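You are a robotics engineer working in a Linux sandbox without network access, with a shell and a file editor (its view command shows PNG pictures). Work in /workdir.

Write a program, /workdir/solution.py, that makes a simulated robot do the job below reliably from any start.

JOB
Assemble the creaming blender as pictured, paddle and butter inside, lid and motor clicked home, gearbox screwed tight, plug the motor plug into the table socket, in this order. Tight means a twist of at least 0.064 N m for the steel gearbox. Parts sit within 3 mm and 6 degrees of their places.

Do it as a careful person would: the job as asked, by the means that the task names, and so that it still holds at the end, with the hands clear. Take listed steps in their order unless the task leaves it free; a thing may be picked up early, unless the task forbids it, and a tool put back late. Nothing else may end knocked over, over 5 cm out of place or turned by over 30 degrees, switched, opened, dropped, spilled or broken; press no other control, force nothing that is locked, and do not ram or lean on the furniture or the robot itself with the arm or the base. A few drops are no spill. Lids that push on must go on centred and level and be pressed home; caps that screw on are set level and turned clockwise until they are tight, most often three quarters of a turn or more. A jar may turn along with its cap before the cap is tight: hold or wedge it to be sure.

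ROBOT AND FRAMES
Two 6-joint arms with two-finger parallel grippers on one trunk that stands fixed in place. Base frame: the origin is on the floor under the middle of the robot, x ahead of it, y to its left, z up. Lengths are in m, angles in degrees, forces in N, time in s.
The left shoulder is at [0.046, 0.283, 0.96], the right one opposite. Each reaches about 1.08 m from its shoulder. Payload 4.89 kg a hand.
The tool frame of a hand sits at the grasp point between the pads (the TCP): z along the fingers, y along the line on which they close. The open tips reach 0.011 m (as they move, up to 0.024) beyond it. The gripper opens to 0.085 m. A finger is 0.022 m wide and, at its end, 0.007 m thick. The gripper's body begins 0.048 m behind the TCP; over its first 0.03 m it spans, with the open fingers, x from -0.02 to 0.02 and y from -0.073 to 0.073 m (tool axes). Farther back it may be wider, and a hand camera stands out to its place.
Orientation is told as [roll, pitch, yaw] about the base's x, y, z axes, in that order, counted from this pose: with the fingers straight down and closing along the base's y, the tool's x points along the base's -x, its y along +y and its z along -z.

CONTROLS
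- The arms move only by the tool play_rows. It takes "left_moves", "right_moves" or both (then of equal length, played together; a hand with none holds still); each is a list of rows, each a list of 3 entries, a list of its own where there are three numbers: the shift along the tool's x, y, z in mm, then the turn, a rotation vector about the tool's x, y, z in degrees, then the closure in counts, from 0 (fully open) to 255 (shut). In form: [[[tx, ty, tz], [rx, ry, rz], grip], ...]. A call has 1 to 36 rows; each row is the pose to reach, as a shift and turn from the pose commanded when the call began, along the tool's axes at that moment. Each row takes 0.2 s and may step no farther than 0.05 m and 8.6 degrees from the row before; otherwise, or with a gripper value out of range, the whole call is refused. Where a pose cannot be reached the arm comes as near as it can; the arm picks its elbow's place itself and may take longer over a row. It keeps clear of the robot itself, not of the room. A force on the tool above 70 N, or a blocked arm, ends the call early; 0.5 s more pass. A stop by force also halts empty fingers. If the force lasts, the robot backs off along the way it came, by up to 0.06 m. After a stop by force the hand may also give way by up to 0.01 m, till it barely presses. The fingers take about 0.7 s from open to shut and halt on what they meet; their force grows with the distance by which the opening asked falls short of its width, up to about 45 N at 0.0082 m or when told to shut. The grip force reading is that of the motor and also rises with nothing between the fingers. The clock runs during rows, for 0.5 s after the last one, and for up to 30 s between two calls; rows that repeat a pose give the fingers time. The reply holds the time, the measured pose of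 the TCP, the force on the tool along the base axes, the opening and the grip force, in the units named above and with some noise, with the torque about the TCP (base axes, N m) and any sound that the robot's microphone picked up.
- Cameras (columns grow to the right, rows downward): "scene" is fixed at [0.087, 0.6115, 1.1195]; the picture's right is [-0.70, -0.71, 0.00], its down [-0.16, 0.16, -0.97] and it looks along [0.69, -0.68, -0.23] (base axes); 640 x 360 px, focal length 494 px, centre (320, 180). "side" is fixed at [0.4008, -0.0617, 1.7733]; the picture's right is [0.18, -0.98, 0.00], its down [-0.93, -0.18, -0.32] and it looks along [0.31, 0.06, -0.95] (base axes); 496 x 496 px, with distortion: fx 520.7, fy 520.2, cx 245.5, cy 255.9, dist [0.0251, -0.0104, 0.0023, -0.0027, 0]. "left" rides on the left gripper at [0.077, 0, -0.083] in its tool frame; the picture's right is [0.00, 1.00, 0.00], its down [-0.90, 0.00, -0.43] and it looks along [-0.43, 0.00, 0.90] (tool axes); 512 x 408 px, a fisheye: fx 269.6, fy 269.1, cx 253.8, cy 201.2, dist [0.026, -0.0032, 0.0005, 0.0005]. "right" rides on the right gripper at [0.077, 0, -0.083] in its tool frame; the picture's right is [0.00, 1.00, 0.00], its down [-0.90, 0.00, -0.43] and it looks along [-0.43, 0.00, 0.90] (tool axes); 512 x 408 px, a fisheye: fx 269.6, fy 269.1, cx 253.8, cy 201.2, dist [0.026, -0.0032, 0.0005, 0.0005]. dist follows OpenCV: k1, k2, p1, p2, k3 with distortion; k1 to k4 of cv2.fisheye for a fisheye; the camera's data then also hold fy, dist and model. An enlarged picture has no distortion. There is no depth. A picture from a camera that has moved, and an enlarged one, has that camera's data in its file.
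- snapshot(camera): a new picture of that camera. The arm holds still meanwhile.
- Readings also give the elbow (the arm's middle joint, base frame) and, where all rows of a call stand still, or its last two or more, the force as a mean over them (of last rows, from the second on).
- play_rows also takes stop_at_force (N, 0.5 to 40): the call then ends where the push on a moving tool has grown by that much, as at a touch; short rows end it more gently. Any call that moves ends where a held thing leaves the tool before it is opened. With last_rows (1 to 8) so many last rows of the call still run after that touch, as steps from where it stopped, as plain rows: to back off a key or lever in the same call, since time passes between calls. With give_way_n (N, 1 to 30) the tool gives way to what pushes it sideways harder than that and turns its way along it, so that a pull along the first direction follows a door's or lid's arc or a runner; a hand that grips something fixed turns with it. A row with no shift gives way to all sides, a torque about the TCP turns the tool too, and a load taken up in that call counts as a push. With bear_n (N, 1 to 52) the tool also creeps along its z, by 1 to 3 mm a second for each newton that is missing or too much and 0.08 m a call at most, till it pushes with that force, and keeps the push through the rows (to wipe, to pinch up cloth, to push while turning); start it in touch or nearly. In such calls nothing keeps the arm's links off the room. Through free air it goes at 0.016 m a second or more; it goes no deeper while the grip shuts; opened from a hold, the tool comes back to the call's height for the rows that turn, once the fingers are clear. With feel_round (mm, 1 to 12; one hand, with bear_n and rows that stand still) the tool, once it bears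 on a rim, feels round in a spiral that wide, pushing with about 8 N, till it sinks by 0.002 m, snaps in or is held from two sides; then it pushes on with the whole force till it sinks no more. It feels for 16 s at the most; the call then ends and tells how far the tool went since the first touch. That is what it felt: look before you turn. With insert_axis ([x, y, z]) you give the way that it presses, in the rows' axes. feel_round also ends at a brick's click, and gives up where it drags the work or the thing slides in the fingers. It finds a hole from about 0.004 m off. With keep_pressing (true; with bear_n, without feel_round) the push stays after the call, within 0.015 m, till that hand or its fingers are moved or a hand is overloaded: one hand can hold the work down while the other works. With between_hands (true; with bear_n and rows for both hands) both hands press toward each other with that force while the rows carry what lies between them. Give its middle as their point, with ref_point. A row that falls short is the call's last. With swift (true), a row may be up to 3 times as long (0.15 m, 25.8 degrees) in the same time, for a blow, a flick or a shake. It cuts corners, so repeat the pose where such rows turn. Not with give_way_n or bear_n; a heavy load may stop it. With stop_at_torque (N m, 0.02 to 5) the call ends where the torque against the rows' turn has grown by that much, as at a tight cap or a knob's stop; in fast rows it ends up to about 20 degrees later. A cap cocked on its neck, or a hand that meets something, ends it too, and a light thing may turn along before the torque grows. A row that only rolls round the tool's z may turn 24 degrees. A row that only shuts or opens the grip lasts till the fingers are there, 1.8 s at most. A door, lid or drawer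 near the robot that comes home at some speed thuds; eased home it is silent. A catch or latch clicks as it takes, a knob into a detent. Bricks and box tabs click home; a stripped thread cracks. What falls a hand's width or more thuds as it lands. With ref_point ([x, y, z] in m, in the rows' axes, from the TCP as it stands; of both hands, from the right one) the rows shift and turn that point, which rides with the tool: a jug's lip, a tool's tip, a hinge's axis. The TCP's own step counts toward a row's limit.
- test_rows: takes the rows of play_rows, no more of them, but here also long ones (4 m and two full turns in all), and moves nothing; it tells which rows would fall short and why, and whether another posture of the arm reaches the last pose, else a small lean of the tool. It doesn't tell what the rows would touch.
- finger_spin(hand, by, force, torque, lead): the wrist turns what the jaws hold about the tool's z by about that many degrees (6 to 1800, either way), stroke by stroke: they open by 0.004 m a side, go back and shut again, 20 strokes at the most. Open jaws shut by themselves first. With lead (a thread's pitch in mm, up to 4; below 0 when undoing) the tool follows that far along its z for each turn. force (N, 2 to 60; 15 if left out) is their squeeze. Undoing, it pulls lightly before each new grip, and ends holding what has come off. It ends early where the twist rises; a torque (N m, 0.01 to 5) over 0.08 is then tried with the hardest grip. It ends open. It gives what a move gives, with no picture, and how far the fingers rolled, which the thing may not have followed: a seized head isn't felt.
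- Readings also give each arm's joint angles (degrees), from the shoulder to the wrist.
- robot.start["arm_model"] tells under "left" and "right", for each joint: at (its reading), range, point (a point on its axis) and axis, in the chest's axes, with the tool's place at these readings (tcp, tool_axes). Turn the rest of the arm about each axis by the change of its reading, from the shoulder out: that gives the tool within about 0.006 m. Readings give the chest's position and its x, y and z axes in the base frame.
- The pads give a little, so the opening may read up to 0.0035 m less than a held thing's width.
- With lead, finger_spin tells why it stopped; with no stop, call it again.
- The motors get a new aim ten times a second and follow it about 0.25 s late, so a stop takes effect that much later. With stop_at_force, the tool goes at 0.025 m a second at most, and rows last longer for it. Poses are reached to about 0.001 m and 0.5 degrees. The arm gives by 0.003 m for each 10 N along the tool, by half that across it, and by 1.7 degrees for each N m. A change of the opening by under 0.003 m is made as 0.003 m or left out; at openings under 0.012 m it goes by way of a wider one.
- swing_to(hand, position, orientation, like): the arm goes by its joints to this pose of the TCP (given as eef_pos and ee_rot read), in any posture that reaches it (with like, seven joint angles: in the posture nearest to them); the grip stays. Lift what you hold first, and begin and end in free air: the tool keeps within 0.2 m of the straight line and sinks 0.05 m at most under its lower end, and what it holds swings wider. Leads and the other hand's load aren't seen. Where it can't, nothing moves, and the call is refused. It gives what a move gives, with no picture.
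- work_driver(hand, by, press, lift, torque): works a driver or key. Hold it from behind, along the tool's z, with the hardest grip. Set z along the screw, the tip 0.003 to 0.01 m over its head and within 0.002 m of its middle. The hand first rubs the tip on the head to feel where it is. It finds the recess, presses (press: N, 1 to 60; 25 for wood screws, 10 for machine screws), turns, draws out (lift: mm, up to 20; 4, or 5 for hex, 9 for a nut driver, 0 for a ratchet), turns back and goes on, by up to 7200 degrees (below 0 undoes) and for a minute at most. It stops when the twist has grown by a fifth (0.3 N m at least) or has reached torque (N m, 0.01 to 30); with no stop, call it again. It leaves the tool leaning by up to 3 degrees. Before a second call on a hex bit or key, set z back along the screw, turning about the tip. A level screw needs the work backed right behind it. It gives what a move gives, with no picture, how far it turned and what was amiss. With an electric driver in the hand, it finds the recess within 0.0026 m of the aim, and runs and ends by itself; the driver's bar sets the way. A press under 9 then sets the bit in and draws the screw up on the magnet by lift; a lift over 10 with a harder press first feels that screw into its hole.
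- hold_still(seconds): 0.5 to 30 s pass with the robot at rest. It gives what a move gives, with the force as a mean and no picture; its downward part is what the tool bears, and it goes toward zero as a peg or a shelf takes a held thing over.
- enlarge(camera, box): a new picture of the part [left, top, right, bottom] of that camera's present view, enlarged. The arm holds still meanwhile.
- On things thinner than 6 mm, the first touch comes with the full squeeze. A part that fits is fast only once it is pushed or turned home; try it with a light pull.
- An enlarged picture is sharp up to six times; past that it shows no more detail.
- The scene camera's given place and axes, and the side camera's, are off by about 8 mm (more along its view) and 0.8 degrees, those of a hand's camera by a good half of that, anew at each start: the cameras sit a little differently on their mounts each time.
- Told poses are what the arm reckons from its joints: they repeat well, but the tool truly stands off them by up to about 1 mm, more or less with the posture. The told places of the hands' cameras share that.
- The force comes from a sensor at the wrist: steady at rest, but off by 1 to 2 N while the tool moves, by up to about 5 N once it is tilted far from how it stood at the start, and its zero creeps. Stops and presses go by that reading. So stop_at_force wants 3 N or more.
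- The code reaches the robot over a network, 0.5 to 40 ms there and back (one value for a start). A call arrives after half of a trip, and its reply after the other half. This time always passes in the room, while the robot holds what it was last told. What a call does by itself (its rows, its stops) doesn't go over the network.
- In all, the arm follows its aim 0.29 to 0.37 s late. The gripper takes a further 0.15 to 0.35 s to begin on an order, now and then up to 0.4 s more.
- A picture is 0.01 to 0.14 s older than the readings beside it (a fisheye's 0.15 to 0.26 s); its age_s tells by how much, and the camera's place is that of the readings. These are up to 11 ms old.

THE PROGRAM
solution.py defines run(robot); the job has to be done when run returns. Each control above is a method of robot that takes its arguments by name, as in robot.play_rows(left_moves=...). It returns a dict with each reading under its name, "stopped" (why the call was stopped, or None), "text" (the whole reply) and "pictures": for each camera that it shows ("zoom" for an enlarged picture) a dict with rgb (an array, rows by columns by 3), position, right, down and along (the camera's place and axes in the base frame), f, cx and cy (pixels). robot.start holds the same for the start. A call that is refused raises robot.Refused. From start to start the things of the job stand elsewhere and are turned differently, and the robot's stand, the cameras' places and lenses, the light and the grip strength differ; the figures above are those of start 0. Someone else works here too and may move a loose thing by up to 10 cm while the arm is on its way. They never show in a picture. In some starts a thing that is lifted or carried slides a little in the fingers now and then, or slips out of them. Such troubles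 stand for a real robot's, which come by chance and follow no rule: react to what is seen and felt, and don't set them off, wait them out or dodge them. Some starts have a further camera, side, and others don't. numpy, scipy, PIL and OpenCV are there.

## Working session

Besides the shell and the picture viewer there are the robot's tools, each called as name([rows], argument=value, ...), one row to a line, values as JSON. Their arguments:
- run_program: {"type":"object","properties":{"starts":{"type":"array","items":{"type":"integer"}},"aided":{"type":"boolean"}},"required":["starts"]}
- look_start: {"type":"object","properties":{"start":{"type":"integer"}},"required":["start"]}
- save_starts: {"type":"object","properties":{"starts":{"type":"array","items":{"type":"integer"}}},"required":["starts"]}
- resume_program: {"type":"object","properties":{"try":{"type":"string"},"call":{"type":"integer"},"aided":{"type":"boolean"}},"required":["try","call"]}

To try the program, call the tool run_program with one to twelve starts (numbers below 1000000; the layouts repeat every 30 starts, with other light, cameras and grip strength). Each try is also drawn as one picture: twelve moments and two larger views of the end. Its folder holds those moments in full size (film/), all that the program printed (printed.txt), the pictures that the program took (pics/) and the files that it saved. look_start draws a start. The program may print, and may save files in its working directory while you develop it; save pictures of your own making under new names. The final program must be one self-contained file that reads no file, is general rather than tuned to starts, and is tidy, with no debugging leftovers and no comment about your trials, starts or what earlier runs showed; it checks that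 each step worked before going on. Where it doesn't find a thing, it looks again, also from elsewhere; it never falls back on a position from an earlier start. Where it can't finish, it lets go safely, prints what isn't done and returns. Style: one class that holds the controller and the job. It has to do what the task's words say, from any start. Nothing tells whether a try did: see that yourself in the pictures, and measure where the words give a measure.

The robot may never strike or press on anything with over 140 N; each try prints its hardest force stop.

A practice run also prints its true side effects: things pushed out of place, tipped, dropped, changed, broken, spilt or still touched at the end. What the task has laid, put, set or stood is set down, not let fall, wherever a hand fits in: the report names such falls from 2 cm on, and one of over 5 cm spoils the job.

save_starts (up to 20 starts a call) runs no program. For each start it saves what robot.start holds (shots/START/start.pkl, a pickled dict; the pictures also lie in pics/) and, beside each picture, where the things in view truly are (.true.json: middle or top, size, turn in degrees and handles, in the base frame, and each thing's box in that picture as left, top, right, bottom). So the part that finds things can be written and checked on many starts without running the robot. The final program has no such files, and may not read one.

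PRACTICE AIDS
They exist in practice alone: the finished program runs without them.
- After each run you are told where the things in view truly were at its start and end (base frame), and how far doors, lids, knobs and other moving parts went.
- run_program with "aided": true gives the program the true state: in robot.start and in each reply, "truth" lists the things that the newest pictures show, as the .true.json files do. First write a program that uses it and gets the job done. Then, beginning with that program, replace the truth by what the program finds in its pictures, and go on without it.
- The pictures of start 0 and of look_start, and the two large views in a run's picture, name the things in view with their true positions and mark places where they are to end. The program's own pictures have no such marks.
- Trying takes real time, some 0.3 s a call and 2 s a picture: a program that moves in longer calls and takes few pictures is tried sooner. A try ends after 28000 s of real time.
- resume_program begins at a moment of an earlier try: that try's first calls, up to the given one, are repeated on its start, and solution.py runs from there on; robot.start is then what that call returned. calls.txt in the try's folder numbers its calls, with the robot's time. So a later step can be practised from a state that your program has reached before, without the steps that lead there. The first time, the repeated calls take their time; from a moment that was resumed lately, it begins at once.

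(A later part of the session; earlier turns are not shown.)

```bash
cd /workdir; ls dev; ls | tail -30; wc -l dev/p*.py
```

```text
base.py
build.sh
cal.py
cam.py
dev.py
e1.py
e2.py
e3.py
e4.py
e5.py
e6.py
e7.py
e8.py
ev.py
final_a.py
final_b.py
fit.py
kin.py
lay.py
lg.sh
lib.py
light.py
lk.py
log.txt
m.py
mc.py
mkcache.py
old_p4.py
p1_geo.py
p2_parts.py
p3_see.py
p4_bak7.py
p4_job.py
rp.py
st.py
sub.py
sum.sh
t1.py
t10.py
t11.py
t2.py
t3.py
t4.py
t5.py
t6.py
t7.py
t8.py
t9.py
tune.py
x.sh
__pycache__
cache
dev
pics
runs
shots
solution.py
start0
   148 dev/p1_geo.py
   206 dev/p2_parts.py
   352 dev/p3_see.py
   924 dev/p4_bak7.py
   957 dev/p4_job.py
  2587 total
```

```bash
cd /workdir; cat dev/build.sh; cat dev/sum.sh; cat dev/lg.sh; dev/lg.sh 056_start3017 0 200 | head -150
```

```text
#!/bin/bash
# build.sh dev [state.pkl|-] [last step]  |  build.sh final
cd /workdir/dev
if [ "$1" = final ]; then cat p1_geo.py p2_parts.py p3_see.py p4_job.py | grep -v '# DEV$' > ../solution.py
else r=None; [ -n "$2" ] && [ "$2" != - ] && r="'$(realpath ../runs/$2)'"; (cat p1_geo.py p2_parts.py p3_see.py p4_job.py dev.py; echo "RESUME=$r; LAST=${3:-99}") > ../solution.py; fi
python3 -m py_compile ../solution.py && wc -l ../solution.py
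#!/bin/bash
cd /workdir; for d in runs/$1_*; do echo "$d: $(grep -h 'touch' $d/log.txt | grep -v reply | awk '{printf "%s=%s ", substr($4,1,2),$NF}') tight:$(grep -c 'tight route' $d/log.txt) leant:$(grep -c leant $d/log.txt) minq:$(grep -E ' (measure|held) ' $d/log.txt | grep -o ' q [0-9.]*' | awk '$2>0.25{print $2}' | sort -n | head -2 | tr '\n' ' ')"; grep -h '!!!\|DROP\|push ' $d/log.txt | cut -c1-150; done
#!/bin/bash
# lg.sh RUN [from-step] [to-step]
f=$(ls -d /workdir/runs/*$1* | tail -1)/log.txt
awk -v a=${2:-1} -v b=${3:-99} '/=== step/{s=$5} s>=a && s<=b' $f | sed -E "s/reply \[.stopped in row ([0-9]+) \((left|right) hand\): the force on the tool changed[^]]*\]/touchstop \1/; s/; the commanded pose[^]]*//; s/RuntimeError//; s/ +/ /g; s/\[ /[/g; s/-0\. /0 /g; s/array//; s/ [0-9]+s / /" | uniq | cut -c1-170
#0 === step 0 find the parts
#19 survey 12
#19 detect tub 3 [0.47 0.13 0.12] 0 0
#19 detect socket 5 [0.39 0.11 0.09 0.03] 0 0
#19 detect holder 4 [0.45 0.25 0.18 0.16] 0 0
#19 detect lid 6 [0.47 0.17 0.16 0.16] 0 0
#19 detect gearbox 6 [0.58 0.43 0.24 0.23] 0 0
#19 detect motor 3 [0.62 0.23 0.09] 1 92
#19 detect plug 2 [0.63 0.47] 0 0
#19 detect paddle 12 [0.45 0.31 0.24 0.24] 0 0
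#19 detect butter 1 1 [0.63] 0 0
#19 detect butter 2 1 [0.68] 0 0
#19 === step 1 make room
#19 grip tub 6.82 ('left', ([14., 67., 31., 98., 90., 34.]), 0)
#21 measure tub q 0.66 moved [0.6 0.6 0.6] [0 0 -0.] ERR [0 -0.8 0.2] tilt 0.0/0
#24 grasp tub 0.0037 35.2
#25 lifted [0.4, -0.2, -2.6] [0.17, 0.1, -0.02] [0. 0. 1.]
#27 held tub q 0.44 moved [-0.7 0.7 1.6] [-0.1 -0.2 0. ] ERR [0.4 0.4 -1.3] tilt 0.2/0
#30 touchstop 8 [0.5, -0.5, -2.1]
#32 === step 2 fit the paddle
#32 grip paddle 1.04 ('left', ([32., 51., 66., 117., 90., -2.]), 0)
#34 measure paddle q 0.55 moved [0.6 -0.3 0.6] [0. 0. -0.2] ERR [0.4 -0.1 -1.1] tilt 0.0/0
#37 grasp paddle 0.0156 39.2
#38 lifted [0.3, 0.0, -0.5] [0.0, 0.03, -0.03] [0 0. 1.]
#40 held paddle q 0.57 moved [-1. -0.1 1.9] [0. 1.1 -3.8] ERR [0.2 -1.1 -1.6] tilt 1.2/0
#42 measure tub q 0.77 moved [-0.4 -0.8 0.5] [0 0 -0.] ERR [0.2 -0.7 -0.4] tilt 0.0/0
#44 held paddle q 0.60 moved [0.4 -0.3 -0.1] [-0.1 -0.1 -0.2] ERR [0.1 -0.7 -1.8] tilt 0.1/1
#44 measure tub q 0.73 moved [0.1 -0.3 0.2] [0 0 -0.] ERR [0.3 -0.9 -0.1] tilt 0.0/0
#47 touchstop 19 [0.4, -0.5, 0.9]
#47 touch paddle -1.0
#51 measure paddle q 0.55 moved [-0.2 0.6 0.1] [0. 0. -0.] ERR [0.1 -0.3 -0.6] tilt 0.0/0
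#53 measure tub q 0.75 moved [0.2 -0.4 -0.3] [0 0. -0.] ERR [0.3 -0.7 -0.4] tilt 0.0/0
#53 === step 3 add the first butter cube
#53 grip butter 1 1.7 ('left', ([3., 34., 103., 137., 88., -69.]), 2)
#55 measure butter 1 q 0.80 moved [0.1 -0.7 0.7] [0. 0. 1.1] ERR [0.3 -0.7 0.2] tilt 0.0/0
#59 grasp butter 1 0.0255 1.1
#60 lifted [0.1, -0.6, -0.3] [0.1, 0.0, -0.03] [0. 0 1.]
#62 held butter 1 q 2.21 moved [0. 0. 0.] [0 0 -0.] ERR [-0.2 -0.5 0.1] tilt 0.2/0
#64 measure paddle q 0.58 moved [-0.3 0.1 0.1] [0. 0. -0.] ERR [0 -0.6 -0.7] tilt 0.0/0
#66 held butter 1 q 2.22 moved [0. 0. 0.] [0. 0. 0.] ERR [-0.3 0.1 1. ] tilt 0.3/0
#66 measure paddle q 0.59 moved [0.3 -0.1 0.3] [0. 0. 0.] ERR [0.3 -0.8 -0.4] tilt 0.0/0
#69 touch butter 1 2.6
#73 measure butter 1 q 0.67 moved [-0.5 -1.3 0.6] [0. 0. 0.] ERR [0.4 -1.3 0.1] tilt 0.0/0
#73 === step 4 add the second butter cube
#73 grip butter 2 1.57 ('left', ([9., 37., 98., 137., 91., 18.]), 2)
#75 measure butter 2 q 0.80 moved [0.3 -0.1 0.2] [0 0. 0.8] ERR [0 -0.3 0. ] tilt 0.0/0
#79 grasp butter 2 0.0255 0.9
#80 lifted [0.1, -0.3, -0.5] [0.04, 0.01, -0.02] [0. 0 1.]
#82 held butter 2 q 1.98 moved [0. 0. 0.] [0. 0. 0.] ERR [-0.5 -0.4 0.9] tilt 0.2/0
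#84 measure paddle q 0.53 moved [-0.9 -2.1 0.1] [0 0 -0.3] ERR [-0.6 -0.9 -0.3] tilt 0.0/0
#86 held butter 2 q 2.02 moved [0. 0. 0.] [0. 0. 0.] ERR [-0.1 -0.2 0 ] tilt 0.2/0
#86 measure paddle q 0.52 moved [0.3 0.3 0.4] [0 0 0.] ERR [-0.3 -0.6 0.1] tilt 0.0/0
#89 touch butter 2 2.4
#93 measure butter 2 q 0.67 moved [-2.4 1.1 0.2] [0 0 1.6] ERR [-1.2 -0.1 0.3] tilt 0.0/0
#93 === step 5 click the lid on
#93 grip lid 0.66 ('left', ([4., 53., 67., 120., 90., 4.]), 0)
#95 measure lid q 0.59 moved [0.8 0.2 -0.5] [0 0. 0.] ERR [1.8 -0.4 -1.3] tilt 0.0/0
#98 grasp lid 0.0411 38.7
#99 lifted [0.3, -0.5, -1.0] [0.06, 0.05, -0.02] [-0.01 0. 1. ]
#101 held lid q 0.72 moved [0.5 0.1 -0.4] [0.1 0.6 0 ] ERR [1.4 0.2 -1. ] tilt 0.7/0
#103 measure tub q 0.61 moved [-2.2 1.6 -0.4] [0. 0. -0.] ERR [-1.5 -0.9 0.2] tilt 0.0/0
#105 held lid q 0.69 moved [-0.1 -0.2 0.2] [-0.1 0 0 ] ERR [1.6 -0.3 -0.9] tilt 0.4/0
#108 touchstop 17 [1.8, -0.5, 0.8]
#108 touch lid 0.7
#109 reply ['heard: snap'] [-1.0, -1.7, 24.8]
#109 press 26 True
#113 measure lid q 0.63 moved [0.6 0.3 -1.2] [0. 0. 0.] ERR [1.1 0.4 -1.5] tilt 0.0/0
#113 === step 6 set the gearbox on
#113 grip gearbox 2.08 ('left', ([26., 62., 50., 112., 90., -34.]), 0)
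#115 measure gearbox q 0.73 moved [0.1 -0.8 -0.3] [0 0. -0.] ERR [1. -1.6 -0.6] tilt 0.0/0
#118 grasp gearbox 0.0524 39.0
#119 reply ['stopped in row 6 (left hand): the held thing left the tool] [-0.1, -0.7, -0.4]
#119 DROP gearbox [0.757 -0.066 0.816]
#119 !!! ('the gearbox slipped out of the fingers')
#138 survey 12
#138 detect lid 3 [0.48 0.14 0.14] 0 0
#138 detect holder 5 [0.41 0.22 0.19 0.17] 0 0
#138 detect gearbox 7 [0.57 0.44 0.22 0.22] 0 0
#138 detect motor 3 [0.57 0.24 0.06] 1 92
#138 detect plug 4 [0.62 0.47 0.11 0.1 ] 2 0
#138 grip gearbox 2.03 ('left', ([25., 63., 49., 112., 90., -35.]), 0)
#140 measure gearbox q 0.72 moved [-0.2 -1.1 0 ] [0 0. -0.] ERR [0.8 -1.6 -0.3] tilt 0.0/0
#143 grasp gearbox 0.0524 38.5
#144 lifted [0.0, -1.1, -1.3] [0.16, 0.01, -0.04] [0. 0. 1.]
#146 held gearbox q 0.74 moved [0.6 -0.1 0.4] [-0.1 0.3 0 ] ERR [0.9 -0.8 -0.8] tilt 0.4/0
#148 measure lid q 0.70 moved [0.8 0.5 -1. ] [0 0. 0.] ERR [1.1 -0.5 -1.8] tilt 0.0/0
#150 held gearbox q 0.65 moved [-0.3 -0.1 0.3] [0 0. -0.] ERR [1.1 -0.6 -0.6] tilt 0.3/1
#153 touchstop 14 [-0.7, -1.5, 0.2]
#153 touch gearbox 4.6
#157 measure gearbox q 0.71 moved [-0.2 -0.3 1.6] [0. 0. 0.] ERR [0.9 -0.8 -0.2] tilt 0.0/0
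#157 === step 7 screw the gearbox tight
#159 measure gearbox q 0.79 moved [-2.2 0. 0.2] [0 0 -0.] ERR [-1.3 -0.8 0. ] tilt 0.0/0
#162 grasp gearbox 0.052 38.7
#163 roll None [0.06, 0.12, 0.0] [0.0009 -0.003 -0.0022] -149.9
#164 reply ['stopped in row 9 (left hand): the torque grew by the amount asked] [0.4, -0.3, 0.7]
#164 roll stopped in row 9 (left hand): the torque grew by the amount asked] [0.0008 -0.0012 -0.0029] 172.5
#165 roll [0.09, 0.03, 0.1] 0.0
#166 roll [0.09, 0.06, 0.2] 0.0
#168 === step 8 click the motor in
#168 grip motor 0.23 ('left', ([12., 64., 45., 88., 66., 46.]), 32)
#170 measure motor q 0.82 moved [0.9 0.9 0.2] [-0.4 0.5 -0.4] ERR [1.3 0.8 -1.1] tilt 92.6/92
#173 grasp motor 0.052 38.8
#174 lifted [0.4, -0.4, -3.8] [0.1, -0.06, -0.02] [0.78 0.62 -0.05]
#176 held motor q 0.66 moved [1.2 0.5 1.1] [-0.1 0.2 0.3] ERR [1.5 1. 0.8] tilt 0.4/1
#178 measure gearbox q 0.71 moved [-1.4 0. 0.4] [0. 0. -0.] ERR [-0.8 0.3 0.4] tilt 0.0/0
#180 held motor q 0.63 moved [-0.2 0.2 0.4] [-0.1 -0.2 0.1] ERR [1.8 0.8 0.1] tilt 0.4/1
#180 measure gearbox q 0.48 moved [-0.1 -0.1 0.7] [0. 0. -0.] ERR [-0.8 0.2 1.1] tilt 0.0/0
#182 touchstop 17 [-0.8, 0.5, -0.9]
#182 touch motor 0.3
#183 reply ['heard: snap'] [3.5, 1.7, 21.5]
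#183 press 26 True
#187 measure motor q 0.57 moved [-0.2 -0.2 -1. ] [0. 0. -0.] ERR [-1.1 0 0.1] tilt 0.0/0
#187 === step 9 plug the motor in
#187 grip plug 2.58 ('right', ([11., 39., 108., 167., 94., 10.]), 20)
#190 measure plug q 0.00 moved [0.1 -0.2 0.1] [-0.1 0.1 0.5] ERR [-104.7 94.9 0.1] tilt 0.2/89
#193 detect plug 42 [0.28 0.27 0.26 0.21] 27 0
#212 survey 12
#212 detect gearbox 20 [0.24 0.2 0.18 0.16] 1 0
#212 detect holder 4 [0.42 0.22 0.2 0.18] 0 0
#212 detect plug 4 [0.59 0.43 0.18 0.14] 2 0
#212 grip plug inf None
#212 push plug 4.31 right [0.8409 -0.3155 0.7671] [0.1986 0.2367 -0.9511] [-0.0827 0.0694 0. ]
#214 measure plug q 0.82 moved [0.7 -0.2 0 ] [-0.5 -1.6 -0.1] ERR [0.9 -0.4 0.4] tilt 1.7/89
#222 measure plug q 0.00 moved [0.1 0.1 0.1] [-0.1 -0.1 0.3] ERR [-82. 19.2 0.5] tilt 1.8/90
#225 detect plug 4 [0.79 0.56 0.23 0.16] 2 0
#225 grip plug inf None
#225 push plug 4.92 right [0.8148 -0.1863 0.7671] [0.3043 -0.0537 -0.9511] [-0.0188 -0.1064 0. ]
#227 measure plug q 0.65 moved [-1.3 0.9 2.2] [0.4 0.3 -0.3] ERR [-0.5 0.8 1.8] tilt 0.5/90
#235 measure plug q 0.09 moved [-1.3 2.6 -1.2] [-0.4 0 -0.6] ERR [-15.7 -0.2 0.6] tilt 0.2/90
#238 detect plug 4 [0.79 0.49 0.13 0.07] 2 0
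#238 grip plug inf None
#238 grip plug 2.07 ('right', ([-4., 47., 92., 158., 87., -7.]), 20)
#240 measure plug q 0.80 moved [-0.8 0.5 1.1] [0.2 0 0.6] ERR [0.8 0.1 0.4] tilt 0.2/90
#243 grasp plug 0.036 38.6
#244 lifted [-0.2, 1.1, -1.0] [-0.16, -0.04, -0.08] [0. 0. 1.]
#246 held plug q 0.71 moved [0.5 0.6 -0.1] [-0.3 -0.3 0.7] ERR [0.7 -0.3 0.2] tilt 0.6/90
#249 touchstop 7 [1.1, 1.2, 1.7]
#251 grip plug 2.49 ('right', ([7., 37., 111., 166., 99., 26.]), 20)
#253 measure plug q 0.77 moved [0.1 -0.3 0.6] [-0.2 0.4 -6.2] ERR [0.5 0.4 0.6] tilt 0.5/90
#256 grasp plug 0.036 38.8
#257 lifted [0.2, 1.2, -1.0] [-0.17, 0.04, -0.09] [0.01 0.01 1. ]
#259 held plug q 0.67 moved [-0.1 -0.1 0.7] [-0.3 -0.3 0. ] ERR [0.4 0.1 0.3] tilt 0.5/90
#261 measure socket q 0.69 moved [0.8 0.4 -0.1] [0 0 -0.3] ERR [0.5 -0.4 -0.5] tilt 0.0/90
#263 held plug q 0.68 moved [-0.1 -0.1 -0.5] [0 0 0.] ERR [-0.3 0.1 0.4] tilt 0.2/90
#265 touchstop 10 [-0.4, 1.2, 1.4]
#265 touch plug 14.6
#268 held plug q 0.68 moved [-0.5 0. 0.2] [0 0.1 -0.1] ERR [0.7 -0.4 0.7] tilt 0.1/90
#270 measure socket q 0.73 moved [0 0.2 0.7] [0 0 -0.1] ERR [0.5 -0.3 0.2] tilt 0.0/90
#272 held plug q 0.66 moved [0.4 0.1 -0.4] [0. -0.3 0. ] ERR [0.3 -0.4 0.9] tilt 0.2/90
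#274 touchstop 10 [-0.5, 1.1, -0.2]
```

```bash
cd /workdir; sed -n 1,330p dev/p4_job.py
```

```text
# ---------------------------------------------------------------- the job

HANDS = dict(left=1, right=-1)
LOOSE = 31 * MM  # the opening that lets go of butter inside the tub
PUSH_GAP = 16 * MM  # between a part and the middle of the fingertips when a push begins
CORD_GAP = 0.16  # how far the fingers draw back from the upright motor, so that its cord slides off them
CUBES = ('butter 1', 'butter 2')
PARTS = ('tub', 'socket', 'holder', 'lid', 'gearbox', 'motor', 'plug', 'paddle', *CUBES)

# Where the left hand looks at the table from (x, y, z, yaw, tilt), and where it waits. The right hand mirrors it.
SURVEY = [(0.70, 0.20, 1.05, 0, 25), (0.68, 0.27, 1.06, 0, 0), (0.78, 0.17, 1.06, 65, 0),
          (0.80, 0.24, 1.06, -60, 20), (0.82, 0.20, 1.06, -100, -10), (0.86, 0.22, 1.06, -160, 0)]
ASIDE = [(0, 0, 0, 0, 0), (-0.08, -0.03, -0.02, 10, 0), (0.01, 0.08, 0, -15, 8)]
WAITING = (0.47, 0.42, 1.08, 0, 0)

# The places over the table at which one hand may pass a part to the other.
OFFERS = [(x, y, z) for x in (0.66, 0.76) for y in (-0.04, 0.08) for z in (0.15, 0.22, 0.3)]


def station(hand, x, y, z, yaw, tilt):
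    return pose([x, HANDS[hand] * y, z]) @ turn(Z, HANDS[hand] * yaw) @ turn(Y, -tilt) @ DOWN


def kind(name):
    return name.split()[0]


def require(condition, trouble):
    if not condition:
        raise RuntimeError(trouble)


class Assembler:
    """Moves the two arms and does the job. What goes wrong raises RuntimeError, and the step is tried again."""

    def __init__(self, robot):
        self.robot = robot
        self.troubles = (RuntimeError, LookupError, ValueError, robot.Refused)
        self.reading = dict(robot.start)
        self.arms = {hand: arm_geometry(robot.start['arm_model'][hand], np.array(robot.start['chest position']))
                     for hand in HANDS}
        self.lenses = {hand: dict(robot.start['pictures'][hand]) for hand in HANDS}
        self.cameras = {hand: between(self.tool(hand), camera_pose(self.lenses[hand])) for hand in HANDS}
        self.corrections = {}  # from told to true camera poses, in the tool's frame
        self.openings = dict.fromkeys(HANDS, OPEN)
        self.hand = 'left'  # the hand at work
        self.held = self.in_hand = self.taken_from = None  # the part it holds, its pose in the hand and before
        self.grips = None  # the kind of grip in use
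        self.clicked = False
        self.table = self.extent = self.bare = self.cords = self.first_survey = self.last_survey = None
        self.walls = np.zeros((0, 3))
        self.misses = 0  # the surveys that did not show all parts
        self.at = {}  # where the parts are
        self.gone = {}  # where a close look did not find them
        self.stack = ['tub']  # the parts that are in or on the tub

    # ---- the robot

    def call(self, control, **arguments):
        reply = getattr(self.robot, control)(**arguments)
        self.reading.update(reply)
        sounds = reply['text'].partition('heard')[2].partition('\n')[0]
        self.clicked |= 'snap' in sounds or 'click' in sounds
        return reply

    def tool(self, hand=None):
        hand = hand or self.hand
        angles = Rotation.from_euler('xyz', self.reading[hand + '_ee_rot'], degrees=True)
        return pose(self.reading[hand + '_eef_pos'], angles.as_matrix()) @ DOWN

    def play(self, paths, **options):
        """One call that takes each hand through its poses. Returns why it stopped, if it did."""
        for hand, path in paths.items():
            moves, closure = between(self.tool(hand), path), round(255 * (1 - self.openings[hand] / OPEN))
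            options[hand + '_moves'] = [[shift, spun, closure] for shift, spun
                                        in zip((place(moves) / MM).tolist(), rotvec(moves).tolist())]
        stopped = self.call('play_rows', **options)['stopped']
        if self.held:
            width = self.grips.width
            self.check_hold('left the tool' not in (stopped or '')
                            and self.reading[self.hand + '_width'] > max(width - 7 * MM, width / 2))
        return stopped

    def follow(self, paths, step=0.04, **options):
        """Follows paths of any length to their ends, and comes to rest there."""
        while True:
            paths = {hand: np.vstack([[self.tool(hand)], path]) for hand, path in paths.items()}
            count = int(max(effort(path, step)[-1] for path in paths.values())) + 1
            paths = {hand: spaced(path, count) for hand, path in paths.items()}
            rows = np.minimum(np.arange(min(count + 2, 36)), count - 1)
            stopped = self.play({hand: path[rows] for hand, path in paths.items()}, **options)
            if stopped or count <= 34:
                return stopped
            paths = {hand: path[rows[-1]:] for hand, path in paths.items()}

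    def move(self, *path, step=None):
        stopped = self.follow({self.hand: path}, step or (0.03 if self.held else 0.04))
        require(not stopped, f'the {self.hand} hand was stopped: {stopped}')

    def feel(self, goal, gentle, force=5):
        """Goes straight to a pose, the last stretch gently, unless it touches something. Tells whether it did."""
        way = place(self.tool()) - place(goal)
        if np.linalg.norm(way) > gentle + 5 * MM:
            if self.follow({self.hand: [pose(unit(way) * gentle) @ goal]}, 5 * MM, stop_at_force=force):
                return True
        return gentle > 0 and bool(self.follow({self.hand: [goal]}, 2 * MM, stop_at_force=force))

    def press(self, way, force, **options):
        axis = (way @ self.tool()[:3, :3]).tolist()
        self.play({self.hand: np.array([self.tool()] * 10)}, bear_n=force, insert_axis=axis, **options)

    def set_opening(self, opening, rows=3):
        self.openings[self.hand] = opening
        self.play({self.hand: np.array([self.tool()] * rows)})

    def check_hold(self, holds):
        if not holds:
            lost, self.held = self.held, None
            require(False, f'the {lost} slipped out of the fingers')

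    # ---- room and routes

    def obstacles(self, but=(), cord=False):
        """The surfaces of all that stands on the table, for distance queries, if asked with the hanging cord."""
        skins = [apply(T, SKINS[kind(name)]) for name, T in self.at.items() if name != self.held and name not in but]
        if cord and {'motor', 'socket'} <= set(self.at) and self.held != 'motor' and lean(self.at['motor']) < 30:
            top = place(self.at['motor']) + 0.21 * Z
            foot = place(self.at['socket']) + 0.07 * unit(top - place(self.at['socket'])) * [1, 1, 0]
            skins.append(np.linspace(top + ring(55, 0, 16), foot, 25).reshape(-1, 3))
        return cKDTree(np.vstack([self.walls] + skins))

    def balls(self, hand, loaded=True):
        """A hand and what it holds as balls in the tool's frame."""
        if not self.held or hand != self.hand:
            return hand_balls(self.openings[hand])
        load = apply(self.in_hand, SKINS[kind(self.held)])
        load = load[np.unique(np.round(load / 0.008), axis=0, return_index=True)[1]]
        return np.vstack([hand_balls(self.grips.width)] + [np.c_[load, np.full(len(load), 0.004)]] * loaded)

    def room(self, hand, poses, balls, obstacles):
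        """The clearance of hand and arm at each pose, up to 5 cm. The table is known better, so its gap counts more."""
        corners = linkage(self.arms[hand], joints(self.arms[hand], poses)[0])[1]
        links = np.hstack([corners[:, :-1] + np.diff(corners, axis=1) * share for share in (0.4, 0.6, 0.8, 1)])
        centres, radii = np.hstack([apply(poses, balls[:, :3]), links]), np.r_[balls[:, 3], [0.05] * links.shape[1]]
        near = obstacles.query(centres, distance_upper_bound=0.1)[0] - radii
        return np.minimum(np.minimum(near, 4 * (centres[..., 2] - radii - self.table)).min(1), 0.05)

    def strain(self, hand, poses, balls, obstacles):
        """How awkward each of an array of tool poses is: infinite where it is out of reach or touches something."""
        cost, good = np.full(poses.shape[:-2], np.inf), reaches(self.arms[hand], poses)
        good &= (poses[..., 2, :3] @ balls[:, :3].T - balls[:, 3]).min(-1) + poses[..., 2, 3] > self.table
        if good.any():
            q, slack = joints(self.arms[hand], poses[good])
            room = self.room(hand, poses[good], balls, obstacles)
            cost[good] = np.where(room > 2 * MM, 4 * np.exp(-room / 0.012) + 0.4 * np.exp(-slack / 0.02)
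                                  + 0.3 * (q[:, 0] / 50) ** 2 + 0.3 * ((q[:, 4] - 90) / 60) ** 2
                                  + 0.2 * (q[:, 5] / 170) ** 4, np.inf)
        return cost

    def raised(self, hand, poses, height):
        """Poses lifted until nothing of hand and load is under a height, and drawn in to stay within reach."""
        balls, arm = self.balls(hand), self.arms[hand]
        lowest = (apply(poses, balls[:, :3])[..., 2] - balls[:, 3]).min(-1)
        poses = pose(np.outer(np.maximum(height - lowest, 0), Z)) @ poses
        for _ in range(3):
            inward = unit((arm['base'] - place(poses)) * [1, 1, 0])
            poses = pose(inward * np.maximum(0.005 - joints(arm, poses)[1], 0)[:, None]) @ poses
        return poses

    def route(self, hand, goal):
        """The lowest clear way to a pose: up, across by the joints, and down."""
        arm, ends, balls = self.arms[hand], np.array([self.tool(hand), goal]), self.balls(hand)
        if self.table is None:
            return linkage(arm, np.linspace(*joints(arm, ends)[0], 30))[0]
        solid, with_cord, best = self.obstacles(), self.obstacles(cord=True), (np.inf, None, None)
        for height in [0] * int(effort(ends, 1)[-1] < 0.16) + [0.11, 0.16, 0.22, 0.28, 0.35, 0.42]:
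            across = linkage(arm, np.linspace(*joints(arm, self.raised(hand, ends, self.table + height))[0], 30))[0]
            path = np.vstack([ends[:1], self.raised(hand, across, self.table + height), ends[1:]])
            probes, run = np.vstack([ends[:1], spaced(path, 40)]), np.linspace(0, effort(path, 1)[-1], 41)
            rooms = np.array([self.room(hand, probes, balls, obstacles) for obstacles in (solid, with_cord)])
            wanted = np.minimum(np.minimum(rooms[:, :1] + 0.1 * run, rooms[:, -1:] + 0.1 * run[::-1]), 0.035)
            lack = np.maximum(wanted - 3 * MM - rooms, 0).max(1) @ [3, 1]
            best = min(best, (lack + 0.01 * height, path, rooms[0]), key=lambda option: option[0])
            if not lack:
                break
        _, path, room = best
        if room[1:].min() < min(room[0], room[-1], 0.015) - 0.002 or best[0] > 0.02: self.log('tight route', np.round(room[[0, room.argmin(), -1]], 4), room.argmin(), round(best[0], 3))  # DEV
        require(room.min() > min(room[0], 0) - 5 * MM, f'the {hand} hand has no clear way')
        return path

    def travel(self, goal):
        self.move(*self.route(self.hand, goal))

    def use(self, hand):
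        """Makes a hand the one at work, and sends the other to wait."""
        for other in set(HANDS) - {hand}:
            if gap(self.tool(other), station(other, *WAITING)) > 0.02:
                self.hand, self.openings[other] = other, OPEN
                self.travel(station(other, *WAITING))
        self.hand = hand

    # ---- looking

    def view(self, hand, tool):
        """The camera's data for a pose of its hand."""
        return dict(self.lenses[hand], eye=tool @ self.corrections[hand] @ self.cameras[hand])

    def picture(self, hand, points=None):
        """A picture from a hand: the whole view, or the part that shows some points."""
        tool = self.tool(hand)
        if points is None:
            picture = self.call('snapshot', camera=hand)['pictures'][hand]
        else:
            size = np.array(self.lenses[hand]['rgb'].shape[1::-1])
            pixels = np.clip(project(self.view(hand, tool), points), 0, size)
            middle, half = (pixels.max(0) + pixels.min(0)) / 2, np.ptp(pixels, axis=0).max() / 2 + 22
            box = np.clip([middle - half, middle + half], 0, size).astype(int).ravel().tolist()
            picture = self.call('enlarge', camera=hand, box=box)['pictures']['zoom']
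        eye = tool @ self.corrections.get(hand, pose()) @ between(tool, camera_pose(picture))
        return dict(picture, eye=eye, tool=tool, hand=hand)

    def cover(self, tool, loaded=True):
        """The balls with which the hand at work hides things from its camera."""
        balls = self.balls(self.hand, loaded)
        balls = balls[balls[:, 2] > -0.09]
        return np.c_[apply(tool, balls[:, :3]), balls[:, 3] + MM]

    def survey(self):
        """Pictures of the table from all the stations that are clear. After a miss the stations lie elsewhere."""
        self.openings = dict.fromkeys(HANDS, OPEN)
        pictures = []
        for view in np.add(SURVEY, ASIDE[self.misses % len(ASIDE)]):
            goals = {hand: station(hand, *view) for hand in HANDS}
            if self.table is not None:
                obstacles = self.obstacles(cord=True)
                goals = {hand: goal for hand, goal in goals.items()
                         if self.room(hand, goal[None], hand_balls(OPEN), obstacles)[0] > 0.03}
            if goals:
                stopped = self.follow({hand: self.route(hand, goal) for hand, goal in goals.items()})
                require(not stopped, f'the survey was stopped: {stopped}')
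                pictures += [self.picture(hand) for hand in goals]
        self.follow({hand: self.route(hand, station(hand, *WAITING)) for hand in HANDS})
        return pictures

    def map_table(self, pictures):
        """Calibrates the cameras, then finds the table's height by the tub's rim, its extent and what stands on it."""
        for hand in set(HANDS) - set(self.corrections):
            own = [picture for picture in pictures if picture['hand'] == hand]
            mount = calibrate(own)
            self.corrections[hand] = self.cameras[hand] @ mount @ np.linalg.inv(self.cameras[hand])
            for picture in own:
                picture['eye'] = picture['eye'] @ mount
        anywhere = np.ones(FIELD.shape[:2], bool)
        score, x, y, _, height = max(
            (*likely_places(SHAPES['tub'], pose(), {85: grain(level(pictures, z + 0.085))}, 0, anywhere, 1)[0], z)
            for z in np.arange(0.68, 0.81, 0.01))
        tub, quality = fit(SHAPES['tub'], pose([x, y, height]), pictures, (4, 4, 8, 0, 0, 0))
        require(quality > SURE['tub'], 'the tub was not found')
        self.table, self.first_survey = tub[2, 3], pictures
        self.extent = table_top(pictures, self.table)[1]

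    def put(self, name, T):
        """Notes where a part is. The parts of the stack move together."""
        if name in self.stack and name in self.at:
            shift = pose(place(T) - place(self.at[name]))
            self.at.update({other: shift @ self.at[other] for other in self.stack})
        self.at[name] = pose(place(T)) if name == 'tub' else T

    def taken(self, margin, but=()):
        """The cells on which the parts stand."""
        return np.any([footprint(apply(T, SKINS[kind(name)]), margin) for name, T in self.at.items()
                       if name not in but and name != self.held] + [self.extent & False], 0)

    def others(self, where=True):
        """The corners of the large things on the table that are no parts."""
        return things(where & self.extent & ~self.bare & ~self.taken(0.014))

    def map_boards(self):
        """Notes the boards that lean at the back of the table, well behind the socket."""
        back = self.at['socket'][:3, 0]
        boards = self.others((FIELD - place(self.at['socket'])[:2]) @ back[:2] > 0.17)
        self.walls = np.vstack([self.walls] + [wall(corners, self.table, back) for corners in boards])

    def guesses(self, name, pictures, last, near):
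        """Poses at which a part may lie, the likeliest first, each with its rank and how far it may be off.

        Away from its last pose, it is sought where the table differs from how it first looked. After a miss, it is
        sought anywhere.
        """
        model, rests = SHAPES[kind(name)], RESTS[kind(name)]
        free = self.extent & ~self.taken(0, [name, 'holder'] + self.stack * (kind(name) == 'butter'))
        if name == 'paddle':
            free &= cv2.erode(self.extent.astype(np.uint8), disc(0.014)).astype(bool) & ~self.taken(0.012, [name])
            if last is None and self.misses % 2 == 0:
                for corners in self.others():
                    free &= ~footprint(corners, 0.012)
        if kind(name) == 'butter':
            tones = np.nan_to_num(level(pictures, self.table + 0.03))
            free &= (tones[..., 1] - tones[..., 2] > 0.07) & (tones[..., 1] > 0)
        searches = [(self.table, free, *rest) for rest in rests]
        if name in SEATS and 'tub' in self.at:
            seated = self.table + SEATS[name]
            if name in self.stack:
                searches = [(seated, free | self.taken(0, set(self.at) - set(self.stack)), pose(), *rests[0][1:])]
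            elif name == self.due():
                searches.append((seated, around(self.at['tub'], 0.02), pose(), *rests[0][1:]))
        found = []
        if name == 'plug' and last is not None and 'socket' in self.at:
            found += [(0, self.at['socket'] @ pose(-out * MM * X) @ PLUGGED, (4, 4, 1.5, 0, 0, 0)) for out in (3, 12)]
        if name == 'lid' == self.due() and not near:
            found += [(20, T, (6, 6, 4, 7, 7, 0)) for T in self.at['tub'] @ ASKEW]
        for foot, allowed, rest, heights, span in searches:
            edge_maps, known = {height: grain(level(pictures, foot + height * MM)) for height in heights}, None
            if near or last is not None and self.misses % 2 == 0:
                elsewhere = ~footprint(apply(last, SKINS[kind(name)]), 0.01)
                known = {height: grain(level(self.first_survey, foot + height * MM)) * elsewhere for height in heights}
            if name == 'paddle' and lean(rest) < 10:
                allowed = allowed & (posts(pictures, foot, 8 * MM, (0.028, 0.044, 0.06)) > 0.24)
            places = likely_places(model, rest, edge_maps, span, allowed & (not near or around(last, 0.15)), 20, known)
            flips = [0] if span < 360 else [0, 90, 180, 270] if name == 'gearbox' else [0, 180]
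            found += [(rank, pose([x, y, foot]) @ turn(Z, yaw + flip) @ rest, (4, 4, 1.5, 0, 0, 8 * (span > 0)))
                      for rank, (_, x, y, yaw) in enumerate(places) for flip in flips]
        return sorted(found, key=lambda guess: guess[0])

    def detect(self, name, pictures, last, near=False):
        """Searches pictures for a part, anywhere or near its last pose. Tells whether it was found."""
        best, enough = (0, None), SURE.get(name, 0.36) + (0.09 if near else -0.02 * min(self.misses, 3))
        qs = []  # DEV
```

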